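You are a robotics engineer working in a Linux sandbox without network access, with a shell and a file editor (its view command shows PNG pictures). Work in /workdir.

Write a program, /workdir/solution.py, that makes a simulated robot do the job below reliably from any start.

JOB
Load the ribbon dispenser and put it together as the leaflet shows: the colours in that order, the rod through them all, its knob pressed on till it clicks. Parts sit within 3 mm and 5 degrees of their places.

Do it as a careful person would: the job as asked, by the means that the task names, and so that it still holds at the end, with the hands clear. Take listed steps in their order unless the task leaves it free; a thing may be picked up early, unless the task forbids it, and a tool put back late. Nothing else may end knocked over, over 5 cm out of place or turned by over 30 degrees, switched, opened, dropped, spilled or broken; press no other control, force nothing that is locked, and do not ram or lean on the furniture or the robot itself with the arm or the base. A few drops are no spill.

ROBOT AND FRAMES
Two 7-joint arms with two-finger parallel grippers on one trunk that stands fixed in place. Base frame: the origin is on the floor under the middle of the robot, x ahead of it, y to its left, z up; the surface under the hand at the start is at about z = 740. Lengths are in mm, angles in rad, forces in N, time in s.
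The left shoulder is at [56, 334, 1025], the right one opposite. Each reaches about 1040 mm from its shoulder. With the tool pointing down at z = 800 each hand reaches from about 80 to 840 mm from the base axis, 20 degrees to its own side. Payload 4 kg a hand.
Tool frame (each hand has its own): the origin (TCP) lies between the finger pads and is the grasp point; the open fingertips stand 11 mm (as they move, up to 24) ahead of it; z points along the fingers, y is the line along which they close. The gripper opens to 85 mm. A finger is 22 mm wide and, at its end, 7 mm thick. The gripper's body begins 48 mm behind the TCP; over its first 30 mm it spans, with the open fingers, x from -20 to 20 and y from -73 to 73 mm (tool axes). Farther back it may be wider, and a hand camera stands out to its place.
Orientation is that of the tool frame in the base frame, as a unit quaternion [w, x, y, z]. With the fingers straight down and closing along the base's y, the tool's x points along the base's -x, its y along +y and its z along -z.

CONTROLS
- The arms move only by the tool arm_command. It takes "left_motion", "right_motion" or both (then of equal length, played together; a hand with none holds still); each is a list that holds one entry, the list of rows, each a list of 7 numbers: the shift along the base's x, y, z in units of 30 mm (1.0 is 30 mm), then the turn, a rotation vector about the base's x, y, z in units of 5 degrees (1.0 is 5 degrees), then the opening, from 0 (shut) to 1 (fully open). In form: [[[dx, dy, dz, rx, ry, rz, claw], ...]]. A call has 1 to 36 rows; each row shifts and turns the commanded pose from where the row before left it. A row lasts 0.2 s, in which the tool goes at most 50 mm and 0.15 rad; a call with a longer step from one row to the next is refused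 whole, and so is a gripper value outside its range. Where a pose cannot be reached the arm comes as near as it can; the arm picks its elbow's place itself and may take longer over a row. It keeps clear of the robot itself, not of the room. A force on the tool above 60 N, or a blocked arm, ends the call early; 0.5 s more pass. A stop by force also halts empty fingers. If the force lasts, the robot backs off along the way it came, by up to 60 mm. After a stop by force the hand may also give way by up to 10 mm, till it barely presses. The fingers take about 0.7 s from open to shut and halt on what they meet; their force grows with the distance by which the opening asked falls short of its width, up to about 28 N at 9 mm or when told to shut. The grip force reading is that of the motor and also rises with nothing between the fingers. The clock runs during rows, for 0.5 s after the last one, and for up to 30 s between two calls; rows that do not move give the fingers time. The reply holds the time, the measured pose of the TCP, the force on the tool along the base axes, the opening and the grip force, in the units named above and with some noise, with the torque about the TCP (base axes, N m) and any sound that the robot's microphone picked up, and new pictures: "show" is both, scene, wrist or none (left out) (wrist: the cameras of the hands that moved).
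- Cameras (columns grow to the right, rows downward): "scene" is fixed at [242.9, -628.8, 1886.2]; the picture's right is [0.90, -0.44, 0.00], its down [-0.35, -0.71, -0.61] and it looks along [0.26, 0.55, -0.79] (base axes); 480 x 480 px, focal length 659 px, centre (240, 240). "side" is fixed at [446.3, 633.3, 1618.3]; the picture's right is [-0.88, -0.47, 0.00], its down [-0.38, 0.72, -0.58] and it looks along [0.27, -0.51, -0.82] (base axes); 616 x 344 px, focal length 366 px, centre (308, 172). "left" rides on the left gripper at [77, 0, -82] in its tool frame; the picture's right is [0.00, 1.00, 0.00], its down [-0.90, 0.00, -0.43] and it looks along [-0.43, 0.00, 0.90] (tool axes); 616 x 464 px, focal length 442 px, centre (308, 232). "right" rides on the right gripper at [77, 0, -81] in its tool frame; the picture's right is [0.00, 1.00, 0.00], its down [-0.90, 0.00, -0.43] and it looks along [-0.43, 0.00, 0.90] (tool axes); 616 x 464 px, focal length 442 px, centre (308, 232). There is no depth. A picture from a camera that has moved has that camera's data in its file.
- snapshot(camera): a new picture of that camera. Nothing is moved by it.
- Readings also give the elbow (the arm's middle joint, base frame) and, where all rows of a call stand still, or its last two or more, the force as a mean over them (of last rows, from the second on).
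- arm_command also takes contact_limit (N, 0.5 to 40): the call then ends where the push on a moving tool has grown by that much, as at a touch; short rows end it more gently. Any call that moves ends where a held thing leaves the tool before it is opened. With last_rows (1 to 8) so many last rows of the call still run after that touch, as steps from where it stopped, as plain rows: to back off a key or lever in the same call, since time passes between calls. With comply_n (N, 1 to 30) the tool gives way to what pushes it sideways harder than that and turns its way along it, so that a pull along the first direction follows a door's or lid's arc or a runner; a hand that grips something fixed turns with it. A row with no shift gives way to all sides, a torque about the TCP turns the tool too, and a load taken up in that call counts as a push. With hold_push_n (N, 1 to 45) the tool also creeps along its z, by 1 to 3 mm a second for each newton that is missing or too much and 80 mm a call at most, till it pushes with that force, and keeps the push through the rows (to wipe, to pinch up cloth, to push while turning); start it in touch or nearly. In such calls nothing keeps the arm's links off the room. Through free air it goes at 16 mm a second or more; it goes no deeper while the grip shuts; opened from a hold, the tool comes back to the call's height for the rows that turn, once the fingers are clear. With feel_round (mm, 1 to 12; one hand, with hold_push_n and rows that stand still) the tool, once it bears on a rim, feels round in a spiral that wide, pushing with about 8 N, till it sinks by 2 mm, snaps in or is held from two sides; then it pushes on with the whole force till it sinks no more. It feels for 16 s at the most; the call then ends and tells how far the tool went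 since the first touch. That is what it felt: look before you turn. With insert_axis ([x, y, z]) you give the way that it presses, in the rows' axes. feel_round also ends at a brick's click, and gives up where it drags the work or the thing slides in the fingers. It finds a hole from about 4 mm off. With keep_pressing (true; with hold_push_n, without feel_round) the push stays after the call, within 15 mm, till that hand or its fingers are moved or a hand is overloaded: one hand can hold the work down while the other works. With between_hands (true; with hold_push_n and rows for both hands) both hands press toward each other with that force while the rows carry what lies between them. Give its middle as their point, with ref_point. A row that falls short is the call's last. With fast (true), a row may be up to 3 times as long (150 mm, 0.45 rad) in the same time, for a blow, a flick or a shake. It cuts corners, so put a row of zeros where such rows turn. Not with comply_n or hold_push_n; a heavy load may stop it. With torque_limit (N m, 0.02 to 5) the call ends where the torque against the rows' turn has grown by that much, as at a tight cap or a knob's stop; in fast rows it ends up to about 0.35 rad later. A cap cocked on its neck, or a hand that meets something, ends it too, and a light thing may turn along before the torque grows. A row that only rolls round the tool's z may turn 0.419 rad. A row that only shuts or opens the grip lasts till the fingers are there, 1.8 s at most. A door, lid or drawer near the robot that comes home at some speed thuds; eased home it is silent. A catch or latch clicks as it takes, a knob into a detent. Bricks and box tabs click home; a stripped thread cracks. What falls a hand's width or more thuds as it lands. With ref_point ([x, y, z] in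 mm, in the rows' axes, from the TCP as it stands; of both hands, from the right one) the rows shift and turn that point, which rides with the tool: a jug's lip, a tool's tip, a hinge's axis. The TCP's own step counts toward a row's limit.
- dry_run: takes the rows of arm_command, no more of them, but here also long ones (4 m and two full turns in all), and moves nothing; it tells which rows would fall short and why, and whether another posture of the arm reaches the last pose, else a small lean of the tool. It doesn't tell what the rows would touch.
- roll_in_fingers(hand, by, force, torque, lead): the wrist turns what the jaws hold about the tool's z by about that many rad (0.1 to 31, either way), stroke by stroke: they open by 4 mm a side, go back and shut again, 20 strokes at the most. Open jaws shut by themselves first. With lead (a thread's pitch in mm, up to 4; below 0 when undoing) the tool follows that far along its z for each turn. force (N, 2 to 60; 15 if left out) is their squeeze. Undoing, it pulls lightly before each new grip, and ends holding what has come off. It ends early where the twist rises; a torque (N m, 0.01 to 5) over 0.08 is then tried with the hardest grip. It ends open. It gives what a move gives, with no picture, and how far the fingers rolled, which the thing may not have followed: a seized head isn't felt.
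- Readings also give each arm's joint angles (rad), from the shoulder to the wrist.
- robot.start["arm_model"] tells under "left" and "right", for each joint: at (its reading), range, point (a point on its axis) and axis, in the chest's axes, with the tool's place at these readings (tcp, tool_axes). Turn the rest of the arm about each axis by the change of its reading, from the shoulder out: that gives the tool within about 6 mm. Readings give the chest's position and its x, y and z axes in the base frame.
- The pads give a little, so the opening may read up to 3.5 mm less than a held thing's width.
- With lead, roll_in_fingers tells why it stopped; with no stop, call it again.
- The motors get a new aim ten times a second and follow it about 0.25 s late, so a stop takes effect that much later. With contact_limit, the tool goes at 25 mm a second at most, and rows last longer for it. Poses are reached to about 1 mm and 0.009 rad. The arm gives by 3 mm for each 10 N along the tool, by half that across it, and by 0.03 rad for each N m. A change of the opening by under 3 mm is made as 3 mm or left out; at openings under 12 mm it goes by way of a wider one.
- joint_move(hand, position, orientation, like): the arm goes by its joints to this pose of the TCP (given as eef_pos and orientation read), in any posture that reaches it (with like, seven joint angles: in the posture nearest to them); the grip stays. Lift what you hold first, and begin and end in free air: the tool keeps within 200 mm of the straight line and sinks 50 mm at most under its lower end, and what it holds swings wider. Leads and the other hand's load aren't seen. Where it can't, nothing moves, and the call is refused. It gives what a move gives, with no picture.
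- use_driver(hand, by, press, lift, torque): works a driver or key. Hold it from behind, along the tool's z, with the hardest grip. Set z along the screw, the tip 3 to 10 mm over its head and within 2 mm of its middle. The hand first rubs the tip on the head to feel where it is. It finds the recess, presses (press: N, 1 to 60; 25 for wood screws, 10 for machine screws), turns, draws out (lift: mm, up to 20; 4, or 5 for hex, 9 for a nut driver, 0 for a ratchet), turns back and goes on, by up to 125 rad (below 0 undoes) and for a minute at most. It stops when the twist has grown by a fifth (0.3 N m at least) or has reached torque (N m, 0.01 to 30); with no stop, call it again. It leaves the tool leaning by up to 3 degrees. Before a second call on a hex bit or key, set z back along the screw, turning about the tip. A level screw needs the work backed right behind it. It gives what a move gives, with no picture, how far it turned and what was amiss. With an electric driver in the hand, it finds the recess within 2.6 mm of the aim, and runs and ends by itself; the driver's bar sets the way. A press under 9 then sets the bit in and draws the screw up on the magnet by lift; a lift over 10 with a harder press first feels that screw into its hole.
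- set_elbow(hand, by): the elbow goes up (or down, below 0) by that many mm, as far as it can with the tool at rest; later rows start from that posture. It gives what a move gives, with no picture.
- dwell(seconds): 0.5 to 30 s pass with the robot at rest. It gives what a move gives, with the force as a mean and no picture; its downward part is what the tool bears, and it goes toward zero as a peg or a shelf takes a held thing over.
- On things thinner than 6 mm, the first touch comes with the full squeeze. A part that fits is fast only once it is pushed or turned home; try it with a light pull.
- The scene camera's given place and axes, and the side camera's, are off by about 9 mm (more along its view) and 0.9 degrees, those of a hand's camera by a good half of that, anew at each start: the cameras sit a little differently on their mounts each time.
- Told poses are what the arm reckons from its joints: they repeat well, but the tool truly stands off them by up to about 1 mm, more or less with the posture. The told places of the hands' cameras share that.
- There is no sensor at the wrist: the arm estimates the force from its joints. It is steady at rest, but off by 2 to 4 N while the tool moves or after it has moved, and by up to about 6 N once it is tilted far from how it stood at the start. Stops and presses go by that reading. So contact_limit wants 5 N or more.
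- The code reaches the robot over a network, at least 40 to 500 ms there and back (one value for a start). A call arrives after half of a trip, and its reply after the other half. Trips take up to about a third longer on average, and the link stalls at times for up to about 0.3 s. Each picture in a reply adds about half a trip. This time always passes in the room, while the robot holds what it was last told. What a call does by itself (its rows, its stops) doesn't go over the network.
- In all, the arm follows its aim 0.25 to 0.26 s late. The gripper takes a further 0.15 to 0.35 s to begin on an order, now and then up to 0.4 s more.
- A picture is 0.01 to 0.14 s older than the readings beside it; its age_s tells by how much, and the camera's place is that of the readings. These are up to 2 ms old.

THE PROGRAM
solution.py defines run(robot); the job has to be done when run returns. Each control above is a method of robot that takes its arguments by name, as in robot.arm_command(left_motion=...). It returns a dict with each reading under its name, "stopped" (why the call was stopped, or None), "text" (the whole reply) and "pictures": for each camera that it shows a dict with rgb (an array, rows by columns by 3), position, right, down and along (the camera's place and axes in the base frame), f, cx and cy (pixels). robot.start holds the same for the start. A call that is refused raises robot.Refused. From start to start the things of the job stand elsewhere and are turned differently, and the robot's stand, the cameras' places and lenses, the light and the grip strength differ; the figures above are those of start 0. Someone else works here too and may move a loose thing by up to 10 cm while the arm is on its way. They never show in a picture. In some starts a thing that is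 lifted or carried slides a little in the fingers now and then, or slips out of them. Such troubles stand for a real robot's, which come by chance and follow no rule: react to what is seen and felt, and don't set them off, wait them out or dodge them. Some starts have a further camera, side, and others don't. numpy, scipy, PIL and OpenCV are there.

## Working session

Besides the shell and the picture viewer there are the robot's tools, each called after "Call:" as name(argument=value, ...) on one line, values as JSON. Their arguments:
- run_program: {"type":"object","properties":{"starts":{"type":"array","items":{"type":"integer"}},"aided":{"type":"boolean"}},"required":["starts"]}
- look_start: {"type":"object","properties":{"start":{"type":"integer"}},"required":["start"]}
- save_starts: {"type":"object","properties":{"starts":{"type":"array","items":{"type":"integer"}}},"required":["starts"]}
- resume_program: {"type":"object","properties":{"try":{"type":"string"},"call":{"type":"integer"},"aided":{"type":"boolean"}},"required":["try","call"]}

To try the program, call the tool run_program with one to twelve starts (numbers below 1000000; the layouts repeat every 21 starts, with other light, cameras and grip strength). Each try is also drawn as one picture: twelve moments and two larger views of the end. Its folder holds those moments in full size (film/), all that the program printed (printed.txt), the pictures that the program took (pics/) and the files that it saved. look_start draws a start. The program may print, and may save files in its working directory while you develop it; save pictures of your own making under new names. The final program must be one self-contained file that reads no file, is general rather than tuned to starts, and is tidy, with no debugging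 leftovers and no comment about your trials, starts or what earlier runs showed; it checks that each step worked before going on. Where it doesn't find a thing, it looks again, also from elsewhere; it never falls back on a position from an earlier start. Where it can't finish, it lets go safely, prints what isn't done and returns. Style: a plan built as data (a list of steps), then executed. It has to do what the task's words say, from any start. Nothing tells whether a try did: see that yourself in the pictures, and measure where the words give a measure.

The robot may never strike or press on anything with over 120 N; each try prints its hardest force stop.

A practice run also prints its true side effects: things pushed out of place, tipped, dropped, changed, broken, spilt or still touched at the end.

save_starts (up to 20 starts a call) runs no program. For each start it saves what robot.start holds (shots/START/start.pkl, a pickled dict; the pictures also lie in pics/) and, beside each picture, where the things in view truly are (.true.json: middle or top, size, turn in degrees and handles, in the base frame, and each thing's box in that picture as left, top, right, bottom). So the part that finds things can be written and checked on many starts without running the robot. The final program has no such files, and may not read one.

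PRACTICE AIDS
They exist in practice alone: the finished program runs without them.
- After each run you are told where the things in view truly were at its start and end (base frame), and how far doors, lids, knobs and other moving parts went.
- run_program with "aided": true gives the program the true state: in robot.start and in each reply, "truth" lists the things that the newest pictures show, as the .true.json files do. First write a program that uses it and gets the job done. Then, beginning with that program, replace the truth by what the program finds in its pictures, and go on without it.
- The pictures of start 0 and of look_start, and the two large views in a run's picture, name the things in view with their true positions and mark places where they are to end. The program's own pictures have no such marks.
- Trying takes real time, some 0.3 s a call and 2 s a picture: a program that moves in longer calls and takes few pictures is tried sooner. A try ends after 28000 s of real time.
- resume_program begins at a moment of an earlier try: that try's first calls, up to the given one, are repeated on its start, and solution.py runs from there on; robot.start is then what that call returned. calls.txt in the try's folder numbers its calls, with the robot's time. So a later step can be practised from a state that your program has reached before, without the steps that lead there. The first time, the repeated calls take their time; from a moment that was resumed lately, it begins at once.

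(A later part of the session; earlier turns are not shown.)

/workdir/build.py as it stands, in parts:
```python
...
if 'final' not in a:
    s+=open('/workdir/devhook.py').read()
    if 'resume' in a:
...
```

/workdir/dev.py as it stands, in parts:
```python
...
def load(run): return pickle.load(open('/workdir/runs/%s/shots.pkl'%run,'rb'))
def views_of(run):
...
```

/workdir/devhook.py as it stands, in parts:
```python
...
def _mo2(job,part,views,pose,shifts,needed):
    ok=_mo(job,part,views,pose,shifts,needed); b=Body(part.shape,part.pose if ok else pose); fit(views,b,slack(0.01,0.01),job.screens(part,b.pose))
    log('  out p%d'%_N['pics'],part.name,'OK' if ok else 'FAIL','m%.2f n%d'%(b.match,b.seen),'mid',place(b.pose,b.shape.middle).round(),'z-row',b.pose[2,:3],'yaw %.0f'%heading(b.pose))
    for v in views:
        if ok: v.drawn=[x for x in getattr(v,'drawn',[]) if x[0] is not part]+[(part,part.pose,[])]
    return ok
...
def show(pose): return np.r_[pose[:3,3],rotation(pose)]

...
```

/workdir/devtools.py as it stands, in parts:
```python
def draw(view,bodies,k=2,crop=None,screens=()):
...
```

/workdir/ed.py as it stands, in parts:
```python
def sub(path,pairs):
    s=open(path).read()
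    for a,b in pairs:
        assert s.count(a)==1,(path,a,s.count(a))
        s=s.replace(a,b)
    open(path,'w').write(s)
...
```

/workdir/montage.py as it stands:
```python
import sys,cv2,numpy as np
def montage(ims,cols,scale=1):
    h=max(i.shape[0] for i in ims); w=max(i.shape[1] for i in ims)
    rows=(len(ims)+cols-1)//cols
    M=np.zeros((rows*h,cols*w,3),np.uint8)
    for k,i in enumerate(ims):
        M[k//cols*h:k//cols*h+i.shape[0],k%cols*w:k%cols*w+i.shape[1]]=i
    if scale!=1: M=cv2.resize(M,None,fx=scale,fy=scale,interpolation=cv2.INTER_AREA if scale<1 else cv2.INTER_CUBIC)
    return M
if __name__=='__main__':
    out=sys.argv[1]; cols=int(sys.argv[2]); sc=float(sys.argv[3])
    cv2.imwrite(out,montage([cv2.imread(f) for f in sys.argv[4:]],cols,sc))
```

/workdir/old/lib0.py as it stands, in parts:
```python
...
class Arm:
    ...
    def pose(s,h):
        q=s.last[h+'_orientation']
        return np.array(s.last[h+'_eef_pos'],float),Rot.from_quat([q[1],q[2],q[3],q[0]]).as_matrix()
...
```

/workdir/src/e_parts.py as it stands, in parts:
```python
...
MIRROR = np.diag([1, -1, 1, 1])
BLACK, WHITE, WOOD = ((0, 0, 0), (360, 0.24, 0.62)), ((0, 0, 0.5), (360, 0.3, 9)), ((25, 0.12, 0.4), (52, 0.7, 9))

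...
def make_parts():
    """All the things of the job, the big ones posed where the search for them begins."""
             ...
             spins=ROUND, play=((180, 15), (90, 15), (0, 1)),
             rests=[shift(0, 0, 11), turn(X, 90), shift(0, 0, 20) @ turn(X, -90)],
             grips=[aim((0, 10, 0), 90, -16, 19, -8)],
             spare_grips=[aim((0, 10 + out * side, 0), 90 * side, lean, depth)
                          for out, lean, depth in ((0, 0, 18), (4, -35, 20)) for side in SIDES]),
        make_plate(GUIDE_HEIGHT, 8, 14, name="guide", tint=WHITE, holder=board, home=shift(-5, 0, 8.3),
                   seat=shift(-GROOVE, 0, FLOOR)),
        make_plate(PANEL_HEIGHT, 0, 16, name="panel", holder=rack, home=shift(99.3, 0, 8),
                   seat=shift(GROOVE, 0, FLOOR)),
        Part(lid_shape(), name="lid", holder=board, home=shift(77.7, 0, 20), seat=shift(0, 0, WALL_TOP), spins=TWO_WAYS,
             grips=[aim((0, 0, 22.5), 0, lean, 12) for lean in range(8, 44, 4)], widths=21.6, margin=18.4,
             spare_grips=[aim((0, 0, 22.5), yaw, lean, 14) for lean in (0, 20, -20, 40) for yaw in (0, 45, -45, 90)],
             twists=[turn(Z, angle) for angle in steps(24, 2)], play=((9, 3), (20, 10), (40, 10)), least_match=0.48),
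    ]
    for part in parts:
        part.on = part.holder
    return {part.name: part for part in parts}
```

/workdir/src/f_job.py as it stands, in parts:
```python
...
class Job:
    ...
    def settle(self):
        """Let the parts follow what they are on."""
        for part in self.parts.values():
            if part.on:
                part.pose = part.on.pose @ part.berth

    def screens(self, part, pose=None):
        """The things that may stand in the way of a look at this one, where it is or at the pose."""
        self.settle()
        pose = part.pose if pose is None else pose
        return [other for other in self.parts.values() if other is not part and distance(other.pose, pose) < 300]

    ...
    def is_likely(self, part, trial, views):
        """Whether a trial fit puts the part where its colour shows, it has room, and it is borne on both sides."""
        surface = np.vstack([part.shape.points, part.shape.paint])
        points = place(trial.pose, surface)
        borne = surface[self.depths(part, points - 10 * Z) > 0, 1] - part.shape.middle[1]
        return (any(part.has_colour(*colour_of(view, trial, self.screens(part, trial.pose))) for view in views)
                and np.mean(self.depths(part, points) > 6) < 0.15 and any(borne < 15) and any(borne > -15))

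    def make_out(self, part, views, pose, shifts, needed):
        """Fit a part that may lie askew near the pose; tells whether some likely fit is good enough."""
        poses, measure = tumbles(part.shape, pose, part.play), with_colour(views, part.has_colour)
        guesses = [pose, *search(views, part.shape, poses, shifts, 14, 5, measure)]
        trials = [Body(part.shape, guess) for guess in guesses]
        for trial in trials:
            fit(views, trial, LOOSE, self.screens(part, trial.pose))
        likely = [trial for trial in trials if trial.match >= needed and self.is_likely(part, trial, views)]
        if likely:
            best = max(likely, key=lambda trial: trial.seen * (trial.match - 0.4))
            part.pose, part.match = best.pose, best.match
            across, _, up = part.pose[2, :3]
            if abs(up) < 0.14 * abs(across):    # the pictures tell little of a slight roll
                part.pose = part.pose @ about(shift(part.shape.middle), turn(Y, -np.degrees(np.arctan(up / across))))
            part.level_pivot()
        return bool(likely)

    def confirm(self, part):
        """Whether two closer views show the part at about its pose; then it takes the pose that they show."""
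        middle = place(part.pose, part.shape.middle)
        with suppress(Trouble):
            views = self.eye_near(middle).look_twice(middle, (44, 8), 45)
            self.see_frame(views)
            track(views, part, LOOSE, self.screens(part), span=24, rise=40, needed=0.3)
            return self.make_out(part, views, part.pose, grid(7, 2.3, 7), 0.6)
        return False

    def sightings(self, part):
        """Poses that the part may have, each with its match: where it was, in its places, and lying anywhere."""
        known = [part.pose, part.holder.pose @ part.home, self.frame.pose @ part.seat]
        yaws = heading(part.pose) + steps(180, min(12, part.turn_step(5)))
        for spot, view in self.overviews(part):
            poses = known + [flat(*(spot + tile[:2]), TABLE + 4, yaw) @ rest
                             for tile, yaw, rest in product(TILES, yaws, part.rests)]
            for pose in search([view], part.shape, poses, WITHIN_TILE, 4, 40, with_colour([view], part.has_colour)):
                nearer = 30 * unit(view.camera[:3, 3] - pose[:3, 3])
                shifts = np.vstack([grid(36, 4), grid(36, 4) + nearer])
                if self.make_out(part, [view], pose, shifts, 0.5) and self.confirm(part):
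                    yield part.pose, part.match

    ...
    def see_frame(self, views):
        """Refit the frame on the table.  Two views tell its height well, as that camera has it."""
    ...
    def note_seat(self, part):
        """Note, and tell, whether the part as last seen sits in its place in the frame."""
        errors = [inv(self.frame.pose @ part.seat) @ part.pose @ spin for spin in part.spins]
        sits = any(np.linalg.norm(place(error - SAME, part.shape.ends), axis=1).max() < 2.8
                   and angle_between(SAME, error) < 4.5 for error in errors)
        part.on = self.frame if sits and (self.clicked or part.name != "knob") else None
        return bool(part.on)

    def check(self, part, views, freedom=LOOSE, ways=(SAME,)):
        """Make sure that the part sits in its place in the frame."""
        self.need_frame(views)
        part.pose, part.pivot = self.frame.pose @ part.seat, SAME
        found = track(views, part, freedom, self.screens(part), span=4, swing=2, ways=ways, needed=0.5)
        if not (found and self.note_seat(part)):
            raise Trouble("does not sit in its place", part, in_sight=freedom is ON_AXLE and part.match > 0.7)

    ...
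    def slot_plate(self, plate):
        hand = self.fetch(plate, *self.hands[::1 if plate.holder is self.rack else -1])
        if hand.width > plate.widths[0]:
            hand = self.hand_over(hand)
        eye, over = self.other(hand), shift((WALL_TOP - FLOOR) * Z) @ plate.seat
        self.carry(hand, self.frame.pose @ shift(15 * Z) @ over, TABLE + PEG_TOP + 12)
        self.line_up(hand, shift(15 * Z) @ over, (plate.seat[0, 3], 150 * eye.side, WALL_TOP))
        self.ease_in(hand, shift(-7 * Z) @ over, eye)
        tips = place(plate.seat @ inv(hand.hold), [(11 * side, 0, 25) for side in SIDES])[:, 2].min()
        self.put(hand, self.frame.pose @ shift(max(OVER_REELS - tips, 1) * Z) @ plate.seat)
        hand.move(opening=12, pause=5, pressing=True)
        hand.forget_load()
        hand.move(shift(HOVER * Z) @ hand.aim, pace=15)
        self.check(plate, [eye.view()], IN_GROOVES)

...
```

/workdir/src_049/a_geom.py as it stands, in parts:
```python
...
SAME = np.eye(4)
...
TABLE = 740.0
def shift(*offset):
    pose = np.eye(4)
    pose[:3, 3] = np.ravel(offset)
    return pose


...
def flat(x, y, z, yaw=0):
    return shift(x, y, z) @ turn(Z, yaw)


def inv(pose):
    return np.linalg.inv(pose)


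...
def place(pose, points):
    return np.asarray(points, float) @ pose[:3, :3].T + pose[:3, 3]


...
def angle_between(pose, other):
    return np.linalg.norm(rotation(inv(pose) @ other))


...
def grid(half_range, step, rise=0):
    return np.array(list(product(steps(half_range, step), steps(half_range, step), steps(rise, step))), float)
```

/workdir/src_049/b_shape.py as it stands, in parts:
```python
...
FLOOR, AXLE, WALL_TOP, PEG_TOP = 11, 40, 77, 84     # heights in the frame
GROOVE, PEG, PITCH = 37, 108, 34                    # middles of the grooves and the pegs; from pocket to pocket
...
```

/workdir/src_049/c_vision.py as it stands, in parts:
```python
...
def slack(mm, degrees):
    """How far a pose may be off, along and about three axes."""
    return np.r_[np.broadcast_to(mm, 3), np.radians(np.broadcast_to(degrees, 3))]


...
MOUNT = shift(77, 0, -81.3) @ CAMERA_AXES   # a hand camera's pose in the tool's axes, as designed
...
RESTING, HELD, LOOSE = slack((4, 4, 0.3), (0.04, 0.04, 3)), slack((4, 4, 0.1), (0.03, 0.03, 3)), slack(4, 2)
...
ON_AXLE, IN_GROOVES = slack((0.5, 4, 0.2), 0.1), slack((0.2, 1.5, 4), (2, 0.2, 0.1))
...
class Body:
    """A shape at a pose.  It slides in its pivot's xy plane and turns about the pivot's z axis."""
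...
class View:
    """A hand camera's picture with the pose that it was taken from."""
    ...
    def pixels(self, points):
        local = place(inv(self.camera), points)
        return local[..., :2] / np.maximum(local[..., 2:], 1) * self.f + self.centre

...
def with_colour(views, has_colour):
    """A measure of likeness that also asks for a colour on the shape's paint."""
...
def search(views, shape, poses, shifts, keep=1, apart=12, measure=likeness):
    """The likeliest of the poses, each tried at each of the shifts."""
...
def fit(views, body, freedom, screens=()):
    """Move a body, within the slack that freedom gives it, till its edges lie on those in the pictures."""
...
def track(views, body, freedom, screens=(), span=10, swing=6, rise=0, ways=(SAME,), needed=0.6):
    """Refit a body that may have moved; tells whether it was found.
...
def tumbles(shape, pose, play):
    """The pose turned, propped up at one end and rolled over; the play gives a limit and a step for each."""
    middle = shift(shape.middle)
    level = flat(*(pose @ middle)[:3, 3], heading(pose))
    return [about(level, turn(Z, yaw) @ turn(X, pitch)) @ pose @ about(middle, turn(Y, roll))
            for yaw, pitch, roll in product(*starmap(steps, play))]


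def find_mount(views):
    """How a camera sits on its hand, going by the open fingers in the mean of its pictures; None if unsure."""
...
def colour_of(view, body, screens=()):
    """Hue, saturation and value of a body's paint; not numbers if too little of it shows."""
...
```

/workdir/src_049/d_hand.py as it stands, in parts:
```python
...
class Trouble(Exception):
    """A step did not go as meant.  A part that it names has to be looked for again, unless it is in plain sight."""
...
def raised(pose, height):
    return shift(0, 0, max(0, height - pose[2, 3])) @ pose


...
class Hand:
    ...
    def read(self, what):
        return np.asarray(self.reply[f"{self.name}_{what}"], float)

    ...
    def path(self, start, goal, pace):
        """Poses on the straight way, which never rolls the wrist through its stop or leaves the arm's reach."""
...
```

View /workdir/v/k.png

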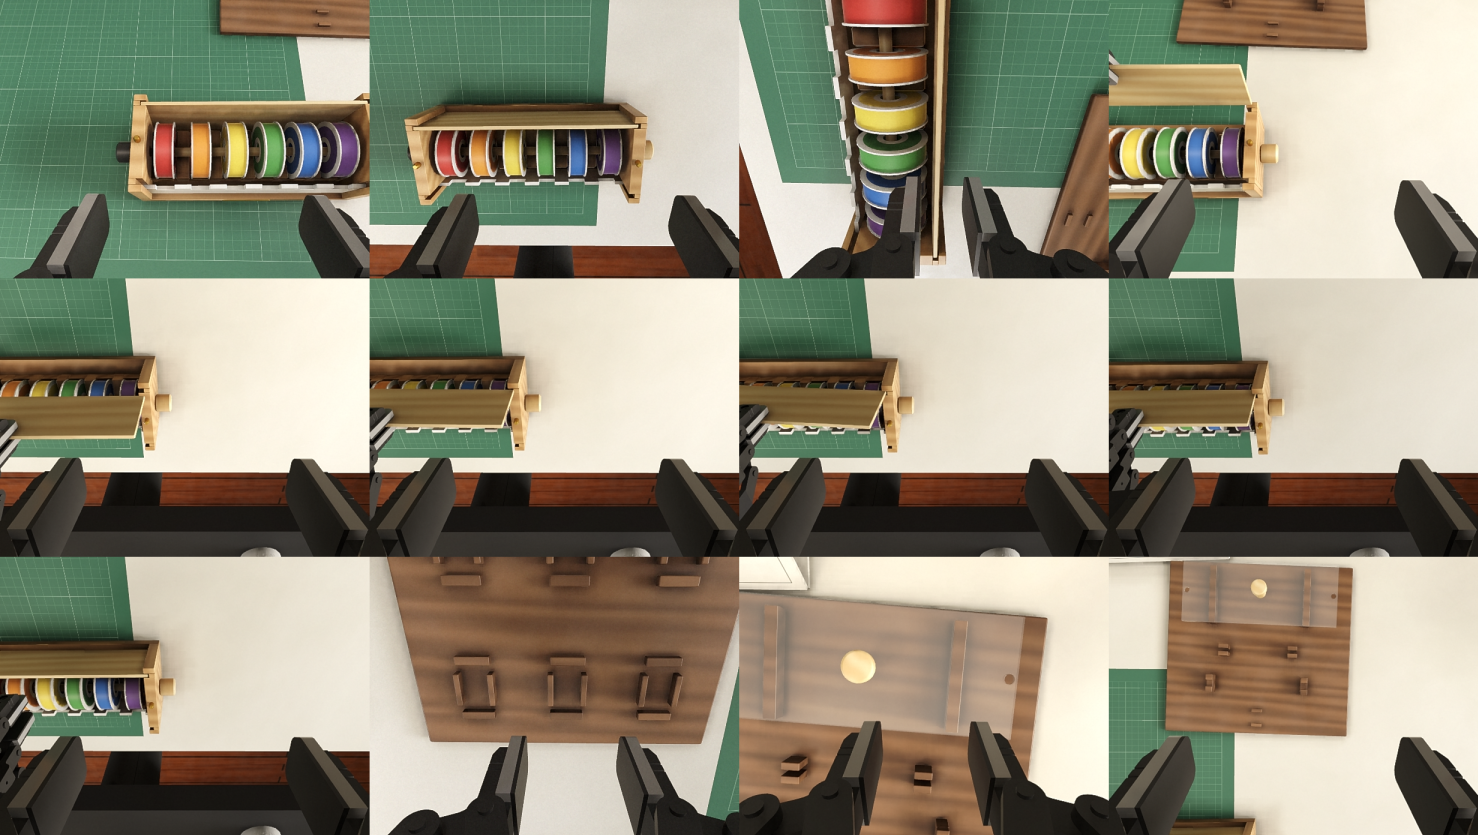

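```bash
cd /workdir && cat devtools.py; cat runs/051_start46/pics/274_right.json; ls runs/051_start46/pics | head -20 | tr '\n' ' '
```

```text
def draw(view,bodies,k=2,crop=None,screens=()):
    im=cv2.resize(view.image[...,::-1].astype('uint8'),None,fx=k,fy=k,interpolation=cv2.INTER_CUBIC)
    for b in bodies:
        t=Trace(view,b,list(bodies)+list(screens)+view.fingers,3)
        if not len(t.points): continue
        gap,w,_=t.pull(view,b.pose,0.8)
        for p,g,ww in zip(t.start,gap,w):
            cv2.circle(im,tuple((((p+.5)*k-.5)*16).astype(int).tolist()),14,(255,255,0) if abs(g)<1.2 and ww>0 else (255,0,255),-1,cv2.LINE_AA,4)
    if crop is not None: im=im[int(crop[1]*k):int(crop[3]*k),int(crop[0]*k):int(crop[2]*k)]
    return im
def show(pose): return np.r_[pose[:3,3],rotation(pose)]
{"position": [673.5, -152.8, 1066.5], "right": [0.0063, -1.0, -0.0037], "down": [-0.833, -0.0073, 0.5531], "along": [-0.5531, -0.0004, -0.8331], "f": 441.9, "cx": 308.0, "cy": 232.0, "age_s": 0.033}000_left.json 000_left.png 000_right.json 000_right.png 000_scene.json 000_scene.png 000_side.json 000_side.png 005_right.json 005_right.png 007_right.json 007_right.png 014_left.json 014_left.png 016_left.json 016_left.png 020_right.json 020_right.png 024_left.json 024_left.png 
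```

```bash
cd /workdir && cat > rp.py <<'E'
from dev import *
import os
def pic(run,name):
    d='/workdir/runs/%s/pics/'%run; rec=json.load(open(d+name+'.json')); rec['rgb']=cv2.imread(d+name+'.png')[...,::-1]; return rec
def names(run,hand=''):
    return sorted((os.path.basename(f)[:-4] for f in glob.glob('/workdir/runs/%s/pics/*%s.png'%(run,hand)) if not os.path.basename(f).startswith('000')),key=lambda n:int(n.split('_')[0]))
class Replay(dict):
    def __init__(s,run):
        s.run=run; s.mounts={}; s.white={}
        for h in ('left','right'):
            ns=names(run,h); s.mounts[h]=find_mount([View(pic(run,n),85,MOUNT) for n in ns[:2]])
            s.white[h]=np.median([View(pic(run,n),85,MOUNT).white for n in ns[:25]],axis=0)
    def get(s,n,opening=85):
        name=[x for x in names(s.run) if int(x.split('_')[0])==n][0]; h=name.split('_')[1]
        v=View(pic(s.run,name),opening,s.mounts[h]); v.white=s.white[h]; return v
    def __missing__(s,n): s[n]=s.get(n); return s[n]
class FakeRobot:
    start={'chest position':[0,0,1025]}
def job_at(frame,seated,board=None,rack=None):
    j=Job(FakeRobot()); j.frame.pose=frame; j.clicked=True
    if board is not None: j.board.pose=board
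    if rack is not None: j.rack.pose=rack
    for p in j.parts.values():
        if any(s in p.name for s in seated) and p.seat is not None: p.on=j.frame
    j.settle(); return j
E
cat > t34.py <<'E'
from rp import *
R=Replay('051_start46')
print({h:show(inv(MOUNT)@m) for h,m in R.mounts.items()},R.white)
ims=[]
for n,f in ((274,flat(499,-5,TABLE)),(363,flat(484,-10,TABLE))):
    j=job_at(f,['reel','rod','knob','guide'],flat(762,-182,TABLE,2),flat(600,470,TABLE,-5)); p=j.parts['panel']; p.on=None; p.pose=f@p.seat
    v=R[n]
    print(j.see_frame([v]),j.frame.match,show(j.frame.pose))
    try: j.check(p,[v],IN_GROOVES); print('ok')
    except Trouble as e: print(e)
    print(p.match,p.seen,show(inv(j.frame.pose@p.seat)@p.pose))
    ims.append(draw(v,[j.frame,p],3,(0,110,330,320),j.screens(p)))
cv2.imwrite('v/k.png',montage(ims,1))
E
python t34.py
```

```text
{'left': array([-7.78, -2.34,  0.86, -0.09, -0.43, -0.32]), 'right': array([-1.5 ,  4.3 ,  6.69, -0.24,  0.37, -0.22])} {'left': array([232.62, 226.95, 215.87], dtype=float32), 'right': array([241.08, 234.9 , 220.59], dtype=float32)}
True 0.7455012853470437 [496.2   -3.96 740.98  -0.01  -0.     0.45]
the panel does not sit in its place
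0.9949494949494949 198 [-0.12  1.08  2.38  0.19  0.31 -0.01]
True 0.9201995012468828 [482.74  -8.9  739.27   0.    -0.01   0.77]
ok
1.0 204 [-0.16 -0.05  2.02  0.12  0.41 -0.01]
```

View /workdir/v/k.png

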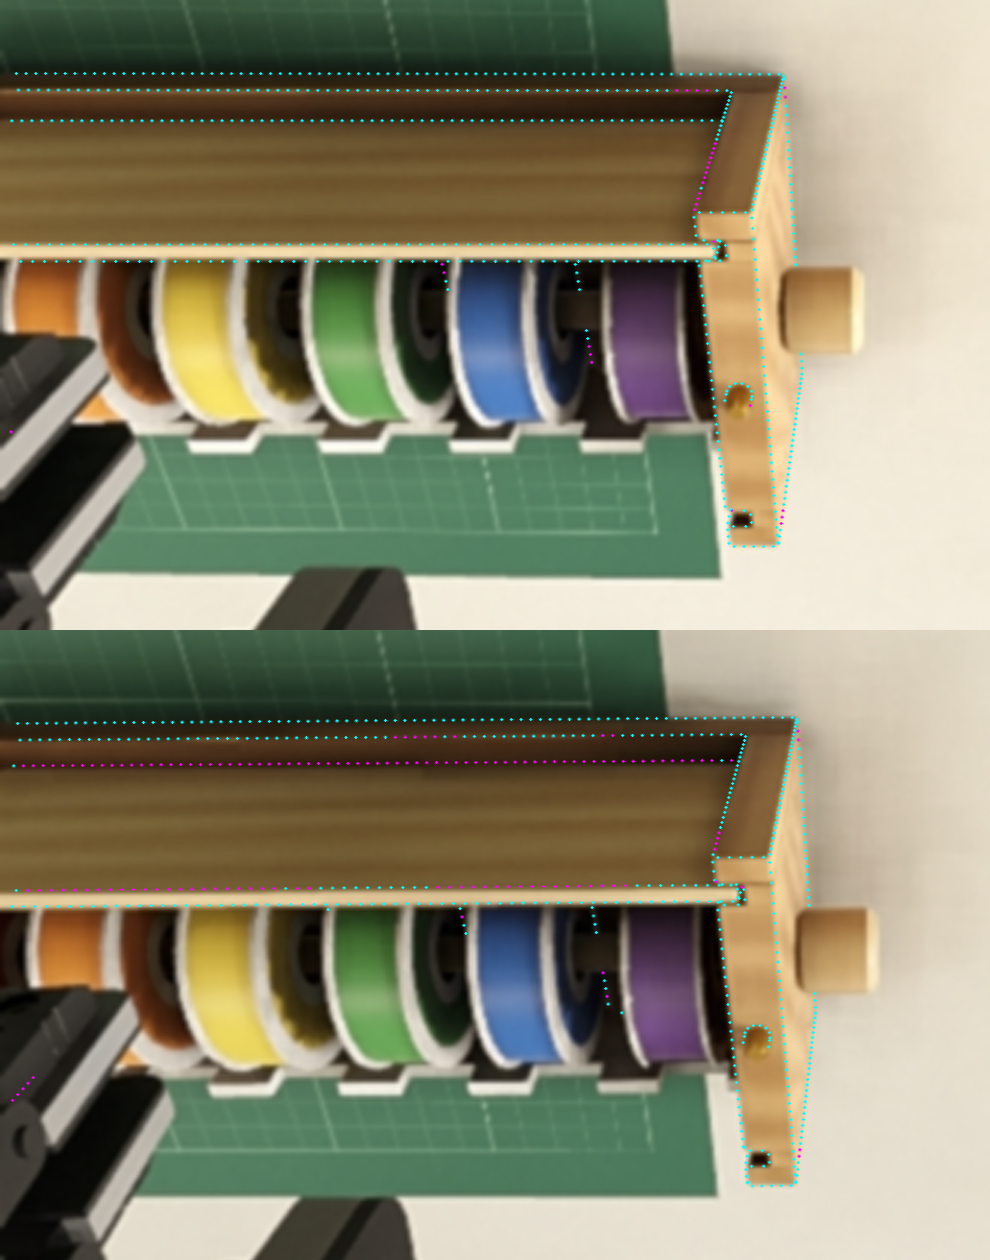

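```bash
cd /workdir && cat > t35.py <<'E'
from dev import *
import os,re
runs=[os.path.basename(os.path.dirname(f)) for f in sorted(glob.glob('runs/0[34]*/log.txt'))]
for run in runs:
    if run<'036': continue
    L=open('runs/%s/log.txt'%run).read().split('\n')
    out=[]
    for name in ('guide','panel'):
        idx=[i for i,l in enumerate(L) if l.startswith('  fit') and ' %s '%name in l]
        if not idx: continue
        l=L[idx[-1]]
        m=re.findall(r'\[([^\]]*)\]',l)
        out.append('%s %s %s'%(name,l.split()[4],np.array(m[-1].split(),float)))
    print(run,*out)
E
python t35.py
```

```text
036_start11 guide m0.95 [ 0.1  -0.21 -0.46  0.08  0.05 -0.04] panel m1.00 [-0.13  0.73  0.79 -0.07  0.3   0.02]
036_start14 guide m0.98 [-0.01  0.19 -0.06 -0.22  0.02 -0.01] panel m0.71 [ 2.13  1.45 -0.11  0.   -0.04  0.07]
036_start15 guide m0.97 [-0.03  0.53  0.12 -0.22  0.03 -0.03] panel m0.99 [-0.13 -0.06  1.69  0.08  0.39  0.01]
036_start16 guide m0.94 [0.   0.97 0.84 0.11 0.05 0.03] panel m1.00 [-0.07 -0.41 -0.07 -0.38  0.21 -0.02]
036_start17 guide m0.98 [ 0.06 -0.8  -0.08 -0.14  0.07  0.01] panel m1.00 [-0.12 -0.44  0.58 -0.08  0.31  0.02]
036_start18 guide m0.94 [-0.04 -0.57  0.19 -0.09  0.02  0.02] panel m1.00 [-0.02  0.51 -0.65 -0.21 -0.02 -0.  ]
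036_start19
036_start20 guide m0.83 [-3.92 -0.18  4.13  0.58  1.21 -1.61] panel m1.00 [-0.13 -0.67  0.88 -0.04  0.4   0.01]
037_start19
038_start19
039_start19
040_start19
041_start1
041_start2
041_start4 guide m0.92 [ 0.03 -0.64  0.03 -0.05  0.05  0.  ] panel m0.99 [-0.14 -0.81  1.44  0.51  0.32 -0.03]
041_start5
041_start6 guide m0.99 [ 0.04  0.27 -1.05 -0.07  0.03  0.03] panel m0.99 [-0.12  1.08  1.92  0.35  0.39  0.01]
041_start9
042_start1 guide m0.94 [ 0.05 -1.3  -0.17  0.04  0.03 -0.01] panel m0.99 [-0.14  0.14  1.58 -0.04  0.35 -0.01]
042_start2 guide m0.99 [-0.03 -0.    0.48 -0.03 -0.04 -0.02] panel m0.99 [-0.14  0.67  0.96  0.26  0.43 -0.  ]
042_start5 guide m0.99 [ 0.05 -0.76 -0.65 -0.11  0.04  0.01] panel m0.99 [-0.13 -0.16  1.73 -0.02  0.31 -0.01]
042_start9 guide m0.98 [ 0.04 -0.48  0.05 -0.15  0.03 -0.01] panel m0.99 [-0.14  0.4   0.36 -0.03  0.35 -0.01]
049_start1012 guide m0.96 [ 0.05 -1.04  1.32 -0.17  0.06  0.  ] panel m1.00 [-0.12  0.89  0.84  0.05  0.3   0.  ]
049_start1020 guide m0.97 [-0.04  0.09  0.68  0.09  0.01 -0.04] panel m1.00 [-0.17 -1.29  1.14 -0.07  0.45 -0.03]
049_start1050 guide m0.98 [ 0.01 -1.36  1.12 -0.16  0.02  0.03] panel m1.00 [-0.13 -0.34  1.19 -0.27  0.3  -0.02]
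049_start1054 guide m0.97 [ 0.07 -0.35  0.6  -0.14  0.06  0.03] panel m1.00 [-0.18 -1.11  1.96  0.32  0.44 -0.04]
049_start1070 guide m0.96 [ 0.03 -1.37  0.29 -0.1   0.04 -0.02] panel m1.00 [-0.16 -1.26  1.05  0.13  0.4  -0.03]
049_start31 guide m0.97 [ 0.   -0.35  0.56 -0.    0.02 -0.  ] panel m1.00 [-0.14 -0.71  1.28 -0.24  0.34 -0.02]
```

```bash
cd /workdir && cat > t36.py <<'E'
from rp import *
R=Replay('051_start46')
def rel(j,p): 
    es=[inv(j.frame.pose@p.seat)@p.pose@s for s in p.spins]; return show(min(es,key=lambda e:angle_between(SAME,e)))
ims=[]
for n,(a,b),f in ((279,(282,285),flat(497,-4,TABLE)),(328,(330,335),flat(484,-10,TABLE))):
    j=job_at(f,['reel','rod','knob','guide'],flat(762,-182,TABLE,2),flat(600,470,TABLE,-5)); p=j.parts['panel']; p.on=None; p.pose=f@p.seat
    views=[R[a],R[b]]
    print(j.see_frame(views),j.frame.match,show(j.frame.pose))
    print('track',track(views, p, LOOSE, j.screens(p), span=24, rise=40, needed=0.3),p.match,p.seen,rel(j,p))
    print('out',j.make_out(p, views, p.pose, grid(7, 2.3, 7), 0.6),p.match,rel(j,p),j.note_seat(p)); p.on=None
    ims+=[draw(v,[p],1.5,None,j.screens(p)) for v in views]
    for fr in (IN_GROOVES,slack((0.5,1.5,4),(2,0.6,0.1)),LOOSE):
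        try: j.check(p,views,fr); print('ok',end=' ')
        except Trouble as e: print(e,end=' ')
        print(p.match,p.seen,rel(j,p),[colour_of(v,p,j.screens(p)) for v in views],j.is_likely(p,p,views))
cv2.imwrite('v/k.png',montage(ims,2,0.8))
E
python t36.py
```

```text
True 0.6289776574136764 [492.61  -4.94 740.26   0.01  -0.01   0.85]
track True 0.9233870967741935 496 [-1.51  7.17  1.74 -0.04  0.36  0.04]
out True 0.9648760330578512 [-1.53 -0.8   1.75 -0.02  0.36  0.07] True
ok 0.9594017094017094 468 [-1.18 -0.49  1.99  0.    0.05  0.04] [array([31.99,  0.45,  0.32], dtype=float32), array([39.99,  0.48,  0.48], dtype=float32)] True
ok 0.9669421487603306 484 [-1.47 -0.75  1.81 -0.01  0.3   0.06] [array([32.5 ,  0.46,  0.32], dtype=float32), array([40.06,  0.48,  0.48], dtype=float32)] True
ok 0.9648760330578512 484 [-1.54 -0.79  1.77 -0.02  0.36  0.07] [array([32.25,  0.46,  0.32], dtype=float32), array([40.06,  0.48,  0.48], dtype=float32)] True
True 0.6820551005212211 [491.8   -4.87 739.82  -0.01  -0.03   0.69]
track True 0.961864406779661 472 [-0.71 -1.99  1.79  0.01  0.36  0.18]
out True 0.9415322580645161 [-0.76  6.93  1.78 -0.01  0.39  0.19] False
ok 0.9623059866962306 451 [-0.61  0.29  1.88  0.02  0.2   0.08] [array([32.02,  0.45,  0.48], dtype=float32), array([40.54,  0.47,  0.48], dtype=float32)] True
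ok 0.9600886917960089 451 [-0.74  0.31  1.8   0.02  0.33  0.08] [array([32.09,  0.45,  0.47], dtype=float32), array([40.48,  0.47,  0.48], dtype=float32)] True
ok 0.9557522123893806 452 [-0.8   1.58  1.75  0.    0.38  0.09] [array([32.09,  0.45,  0.47], dtype=float32), array([40.48,  0.47,  0.48], dtype=float32)] True
```

View /workdir/v/k.png

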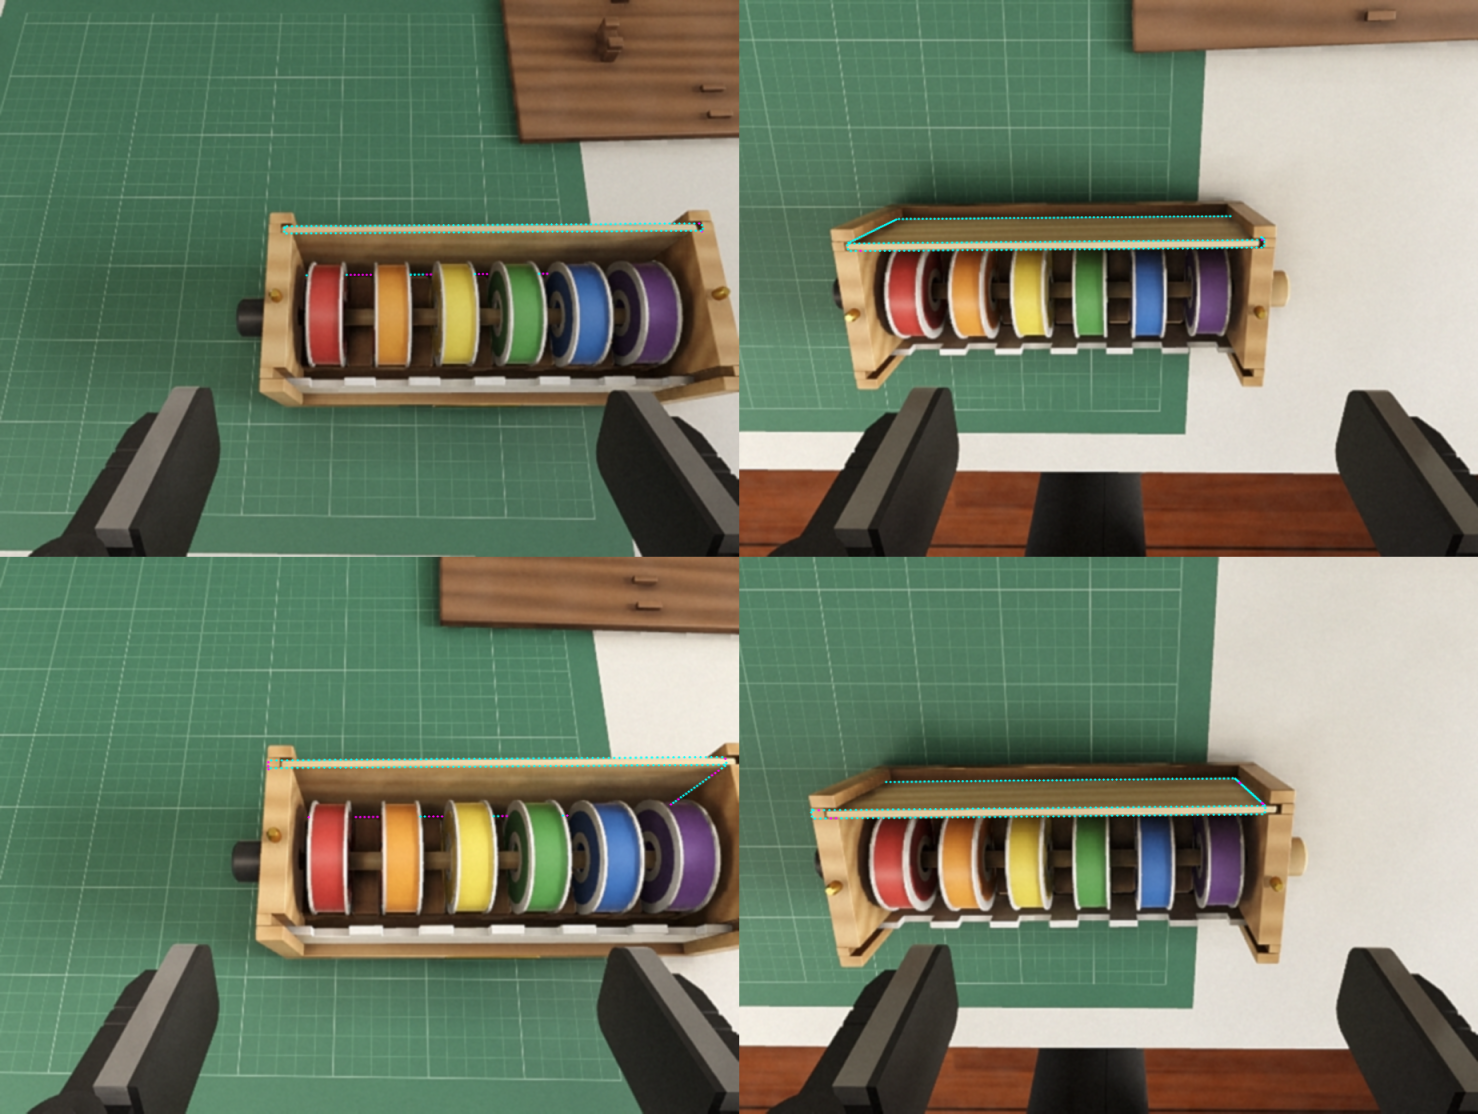

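```bash
cd /workdir && cat >> rp.py <<'E'
def rel(j,p):
    es=[inv(j.frame.pose@p.seat)@p.pose@s for s in p.spins]; return show(min(es,key=lambda e:angle_between(SAME,e)))
class FakeEye:
    """gives the recorded pair of views that looks nearest to the point"""
    def __init__(s,R,pairs): s.R=R; s.pairs=pairs
    def look_twice(s,point,*a):
        def off(pair): return max(np.linalg.norm(s.R[n].pixels(np.array(point))-s.R[n].centre) for n in pair)
        pair=min(s.pairs,key=off); print('   look at',np.round(point),'->',pair,'%.0f px'%off(pair))
        if off(pair)>200: raise Trouble('no such view')
        return [s.R[n] for n in pair]
def replay_search(R,j,p,over,pairs,spot=None,first=False):
    j.eye_near=lambda spot:FakeEye(R,pairs)
    j.overviews=lambda part:iter([(part.pose[:2,3].copy() if spot is None else np.array(spot,float),R[over])])
    mo=Job.make_out
    def m(part,views,pose,shifts,needed):
        ok=mo(j,part,views,pose,shifts,needed); print('  out',len(views),ok,'from',place(pose,part.shape.middle).round(),*(('%.2f'%part.match,place(part.pose,part.shape.middle).round(),part.pose[2,:3]) if ok else ())); return ok
    j.make_out=m
    for pose,match in j.sightings(p):
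        print('SIGHT %.2f'%match,show(pose),'seat',rel(j,p),j.note_seat(p),[colour_of(v,p,j.screens(p)) for v in FakeEye(R,pairs).look_twice(place(pose,p.shape.middle))]); p.on=None
        if first and match>0.74: break
E
cat > t37.py <<'E'
from rp import *
R=Replay('051_start46')
f=flat(496,-4,TABLE)
j=job_at(f,['reel','rod','knob','guide'],flat(762,-182,TABLE,2),flat(600,470,TABLE,-5)); p=j.parts['panel']; p.on=None; p.pose=f@shift(0,1,2.4)@p.seat
j.parts['lid'].on=j.board
replay_search(R,j,p,279,[(282,285),(288,290)])
E
time python t37.py
```

```text
  out 1 True from [533. -11. 777.] 0.99 [531. -10. 800.] [ 0.1   0.32 -0.94]
   look at [531. -10. 800.] -> (282, 285) 110 px
  out 2 False from [539. -20. 770.]
  out 1 True from [ 664. -151.  746.] 0.87 [ 662. -150.  747.] [ 1.    0.05 -0.  ]
   look at [ 662. -150.  747.] -> (288, 290) 84 px
  out 2 True from [ 663. -150.  742.] 0.83 [ 665. -150.  745.] [-1. -0.  0.]
   look at [ 665. -150.  745.] -> (288, 290) 87 px
SIGHT 0.83 [ 632.64 -151.59  745.15   -1.79   89.99    1.54] seat [ 101.06 -148.6    -7.23   -1.58   89.99    1.34] False [array([25.36,  0.47,  0.7 ], dtype=float32), array([25.76,  0.45,  0.68], dtype=float32)]
  out 1 False from [ 662. -150.  746.]
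  out 1 True from [533.  29. 777.] 0.98 [531.  -5. 801.] [ 0.1  -0.35  0.93]
   look at [531.  -5. 801.] -> (282, 285) 102 px
  out 2 False from [528. -21. 767.]
real	0m38.345s
user	0m37.028s
sys	0m1.487s
```

```bash
cd /workdir && cat > t38.py <<'E'
from dev import *
import os
runs=[os.path.basename(os.path.dirname(f)) for f in sorted(glob.glob('runs/0[34]*/dev.pkl'))]
P=make_parts()
B=P['board'].shape; B.paint=[(x,y,7.4) for x in (-120,-85,-30,20) for y in range(-130,131,20)]
B=P['rack'].shape; B.paint=[(x,y,7.4) for x in (-118,-30,60,118) for y in range(-100,101,20)]
for run in runs:
    if run<'033': continue
    try:
        V=views_of(run); d=pickle.load(open('runs/%s/dev.pkl'%run,'rb'))
    except Exception as e: continue
    if len(d['pics'])<50: continue
    out={}
    for n,rec,op,me,drawn in d['pics']:
        for name,pose in drawn:
            if name in ('panel','rod','lid'):
                c=colour_of(V[n],Body(P[name].shape,pose))
                if not np.isnan(c[0]): out.setdefault(name,[]).append(c)
                if name=='lid' or name=='rod':
                    pass
    st=[v for k,v in V.states.items() if 'stand the frame' in k]
    if st:
        ps=st[0][2]['parts']
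        for n in [p[0] for p in d['pics']][4:]:
            for name in ('board','rack'):
                c=colour_of(V[n],Body(P[name].shape,ps[name]['pose']))
                if not np.isnan(c[0]) and c[0]<60 and c[1]>0.3: out.setdefault(name,[]).append(c)
    print(run,*['%s h%.0f/%.0f/%.0f'%(k,*np.percentile(np.array(v)[:,0],(5,50,95))) for k,v in sorted(out.items())],flush=True)
E
time python t38.py
```

```text
033_start0 board h20/22/24 rack h16/22/27 rod h36/40/109
033_start11 board h22/24/25 rack h19/22/25 rod h36/38/102
033_start12 board h21/24/25 lid h41/43/310 panel h31/37/49 rack h22/24/28 rod h33/37/84
033_start3 board h22/24/26 lid h39/39/41 panel h38/39/48 rack h22/23/28 rod h33/38/97
033_start7 board h22/24/25 rack h14/24/26 rod h35/39/92
033_start8 board h21/24/26 lid h41/41/42 panel h35/36/39 rack h19/23/25 rod h36/40/99
036_start11 board h21/23/25 lid h40/41/41 panel h37/39/43 rack h18/23/27 rod h37/39/103
036_start14 board h22/24/25 panel h17/34/151 rack h21/23/24 rod h34/38/100
036_start15 board h23/24/25 lid h38/39/41 panel h35/37/40 rack h22/24/27 rod h35/40/94
036_start16 board h21/24/25 lid h40/41/42 panel h36/39/40 rack h22/24/30 rod h38/44/110
036_start17 board h22/24/26 lid h24/38/41 panel h36/40/56 rack h21/24/26 rod h40/42/95
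036_start18 board h23/24/25 lid h41/41/42 panel h35/37/38 rack h22/25/29 rod h35/39/97
036_start20 board h20/22/25 lid h30/41/90 panel h33/38/40 rack h17/23/24 rod h29/37/104
039_start19 rod h22/34/170
041_start4 board h22/25/26 lid h38/38/42 panel h36/36/37 rack h20/24/26 rod h37/38/243
041_start6 board h23/25/28 lid h36/40/41 panel h34/37/38 rack h18/24/26 rod h10/37/41
042_start1 board h22/24/26 lid h38/38/40 panel h35/37/38 rack h21/23/25 rod h36/38/241
042_start2 board h23/24/25 lid h31/39/41 panel h37/37/38 rack h22/23/28 rod h37/39/291
042_start5 board h23/24/25 lid h38/41/42 panel h38/39/40 rack h22/25/27 rod h19/38/41
042_start9 board h21/24/25 lid h40/40/42 panel h34/37/39 rack h19/23/25 rod h27/38/45
049_start1012 board h23/25/26 lid h29/37/42 panel h36/37/38 rack h23/24/26 rod h39/41/286
049_start1020 board h23/24/25 lid h38/40/297 panel h37/38/39 rack h23/24/26 rod h25/37/42
049_start1050 board h20/24/26 lid h39/40/43 panel h35/37/38 rack h20/24/25 rod h14/37/41
049_start1054 board h21/24/26 lid h39/40/42 panel h35/38/39 rack h22/23/25 rod h21/35/40
049_start1070 board h24/25/26 lid h38/39/40 panel h35/38/39 rack h22/24/26 rod h18/36/41
049_start31 board h23/24/25 lid h39/40/41 panel h34/37/39 rack h20/24/27 rod h13/37/40
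real	0m50.765s
user	0m43.317s
sys	0m4.953s
```

```bash
cd /workdir && cp -r src src_051 && python - <<'E'
from ed import sub
sub('src/e_parts.py',[("((25, 0.12, 0.4), (52, 0.7, 9))","((30, 0.12, 0.4), (52, 0.7, 9))"),
("seat=shift(GROOVE, 0, FLOOR)),","seat=shift(GROOVE, 0, FLOOR + 1)),")])
sub('src/f_job.py',[("shift((WALL_TOP - FLOOR) * Z) @ plate.seat","raised(plate.seat, WALL_TOP)"),
('''    def make_out(self, part, views, pose, shifts, needed):
        """Fit a part that may lie askew near the pose; tells whether some likely fit is good enough."""
        poses, measure = tumbles(part.shape, pose, part.play), with_colour(views, part.has_colour)
        guesses = [pose, *search(views, part.shape, poses, shifts, 14, 5, measure)]
        trials = [Body(part.shape, guess) for guess in guesses]
''','''    def make_out(self, part, views, guesses, shifts, needed):
        """Fit a part at the guesses and lying askew near the first; tells whether some likely fit is good enough."""
        poses, measure = tumbles(part.shape, guesses[0], part.play), with_colour(views, part.has_colour)
        trials = [Body(part.shape, pose) for pose in guesses + search(views, part.shape, poses, shifts, 14, 5, measure)]
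'''),
("self.make_out(part, views, part.pose, grid(7, 2.3, 7), 0.6)","self.make_out(part, views, [part.pose, self.frame.pose @ part.seat], grid(7, 2.3, 7), 0.6)"),
("self.make_out(part, [view], pose, shifts, 0.5)","self.make_out(part, [view], [pose], shifts, 0.5)")])
sub('devhook.py',[("part.pose if ok else pose);","part.pose if ok else pose[0]);")])
sub('rp.py',[("place(pose,part.shape.middle).round(),*(","place(pose[0],part.shape.middle).round(),*(")])
E
cat >> t37.py <<'E'
f=flat(492,-4,TABLE)
j=job_at(f,['reel','rod','knob','guide'],flat(762,-182,TABLE,2),flat(600,470,TABLE,-5)); p=j.parts['panel']; p.on=None; p.pose=f@shift(0,1,2.4)@p.seat
replay_search(R,j,p,328,[(330,335),(309,311)],first=True)
E
sed -i 's/(288,290)\])$/(288,290)],first=True)/' t37.py; time python t37.py; python t34.py | tail -6; awk 'length>120' src/*.py
```

```text
  out 1 True from [533.   1. 777.] 0.58 [530.   0. 806.] [-0.06 -0.35 -0.94]
   look at [530.   0. 806.] -> (282, 285) 97 px
  out 2 True from [530.  -1. 805.] 0.96 [528.  -5. 786.] [-0.01 -0.    1.  ]
   look at [528.  -5. 786.] -> (282, 285) 95 px
SIGHT 0.96 [528.09  -5.19 753.02  -0.02   0.35   0.92] seat [-1.59 -0.79  0.84 -0.02  0.35  0.07] True [array([31.75,  0.49,  0.32], dtype=float32), array([40.35,  0.48,  0.48], dtype=float32)]
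  out 1 False from [525.   9. 777.]
  out 1 True from [529. -31. 787.] 0.99 [528.  -8. 782.] [ 0.01 -0.   -1.  ]
   look at [528.  -8. 782.] -> (330, 335) 115 px
  out 2 True from [528.  -6. 785.] 0.94 [528.   3. 785.] [-0.01 -0.    1.  ]
   look at [528.   3. 785.] -> (330, 335) 101 px
SIGHT 0.94 [527.95   2.52 752.61  -0.02   0.36   0.87] seat [-0.82  6.84  0.75 -0.01  0.38  0.08] False [array([32.5 ,  0.48,  0.52], dtype=float32), array([39.51,  0.46,  0.52], dtype=float32)]
True 0.7448453608247423 [496.19  -3.96 740.98  -0.01  -0.     0.44]
ok
0.9796954314720813 197 [-0.13  1.09  1.84  0.25  0.35 -0.01]
True 0.92 [482.75  -8.9  739.28   0.    -0.01   0.77]
ok
1.0 204 [-0.16 -0.05  1.04  0.12  0.41 -0.01]
real	0m29.174s
user	0m28.023s
sys	0m1.320s
```

```bash
cd /workdir && cat > t39.py <<'E'
from dev import *
import os,re
runs=[os.path.basename(os.path.dirname(f)) for f in sorted(glob.glob('runs/04*/dev.pkl'))]
from rp import job_at, rel
res={}
for run in runs:
    V=views_of(run); d=pickle.load(open('runs/%s/dev.pkl'%run,'rb'))
    if len(d['pics'])<50: continue
    L=open('runs/%s/log.txt'%run).read().split('\n')
    for step,seated,absent in (('thread the rod',['reel'],['guide','panel','lid','knob']),('slot in the guide',['reel','rod','knob'],['panel','lid']),('slot in the back',['reel','rod','knob','guide'],['lid'])):
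        i=[k for k,l in enumerate(L) if l.startswith('== '+step)][0]
        seq=[l for l in L[i:] if l.startswith(('  view','  fit'))]
        k=[k for k in range(len(seq)-1) if seq[k].startswith('  view') and seq[k+1].startswith('  view')][0]
        n=int(seq[k].split()[1][1:]); views=[V[n],V[n+1]]
        if 'frame' not in V[n].drawn: continue
        j=job_at(V[n].drawn['frame'],seated,flat(2000,0,740),flat(2000,900,740))
        for name in absent:
            p=j.parts[name]; t=Body(p.shape,j.frame.pose@p.seat); fit(views,t,LOOSE,j.screens(p,t.pose))
            res.setdefault(name,[]).append((round(t.match,2),bool(j.is_likely(p,t,views))))
for k,v in res.items(): print(k,len(v),sorted(v)[::-1][:8])
E
time python t39.py
```

```text
guide 9 [(np.float64(0.58), False), (np.float64(0.58), False), (np.float64(0.52), False), (np.float64(0.5), False), (np.float64(0.48), False), (np.float64(0.48), False), (np.float64(0.43), False), (np.float64(0.3), True)]
panel 21 [(np.float64(0.64), False), (np.float64(0.59), False), (np.float64(0.58), False), (np.float64(0.57), False), (np.float64(0.53), False), (np.float64(0.53), False), (np.float64(0.52), False), (np.float64(0.52), False)]
lid 32 [(np.float64(0.48), True), (np.float64(0.46), False), (np.float64(0.46), False), (np.float64(0.4), False), (np.float64(0.38), False), (np.float64(0.37), False), (np.float64(0.36), True), (np.float64(0.36), False)]
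knob 9 [(0.0, False), (0.0, False), (0.0, False), (0.0, False), (0.0, False), (0.0, False), (0.0, False), (0.0, False)]
real	0m5.588s
user	0m5.606s
sys	0m0.118s
```

```bash
cd /workdir && cat > t40.py <<'E'
from dev import *
import os,re
runs=[os.path.basename(os.path.dirname(f)) for f in sorted(glob.glob('runs/0[34]*/log.txt'))]
res={}
for run in runs:
    if run<'033': continue
    L=open('runs/%s/log.txt'%run).read().split('\n')
    heads=[k for k,l in enumerate(L) if l.startswith('== ')]
    for a,b in zip(heads,heads[1:]):
        if L[b].startswith('== recover') or L[a].startswith('== recover'): continue
        step=L[a][3:].split(' (')[0]
        if not step.startswith(('load','thread','press','slot','put the lid')): continue
        fits=[l for l in L[a:b] if l.startswith('  fit')]
        if not fits: continue
        m=re.search(r'fit p(\d+) (.*?) (OK|FAIL) m([\d.]+) n(\d+)',fits[-1])
        res.setdefault(m[2].split()[-1],[]).append((float(m[4]),run,int(m[1])))
for k,v in res.items(): print(k,len(v),np.median([x[0] for x in v]),sorted(v)[:6])
E
python t40.py
```

```text
reel 166 0.84 [(0.74, '036_start20', 16), (0.75, '041_start4', 12), (0.75, '049_start1012', 12), (0.76, '033_start11', 12), (0.76, '041_start1', 12), (0.76, '041_start9', 16)]
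rod 29 0.93 [(0.35, '039_start19', 326), (0.62, '037_start19', 4), (0.72, '036_start19', 31), (0.77, '041_start6', 44), (0.87, '042_start2', 41), (0.87, '042_start5', 41)]
knob 25 0.79 [(0.67, '042_start5', 46), (0.69, '036_start11', 51), (0.69, '049_start1054', 36), (0.69, '049_start1070', 36), (0.7, '036_start14', 36), (0.71, '036_start18', 40)]
guide 24 0.97 [(0.6, '033_start11', 95), (0.92, '041_start4', 59), (0.94, '036_start16', 59), (0.94, '036_start18', 58), (0.94, '042_start1', 57), (0.95, '033_start12', 57)]
panel 22 1.0 [(0.71, '036_start14', 414), (0.99, '033_start3', 72), (0.99, '033_start8', 67), (0.99, '036_start15', 76), (0.99, '041_start4', 66), (0.99, '041_start6', 64)]
lid 21 0.74 [(0.64, '041_start4', 77), (0.65, '049_start1012', 60), (0.65, '049_start1020', 59), (0.69, '036_start20', 80), (0.7, '036_start15', 87), (0.72, '033_start3', 81)]
```

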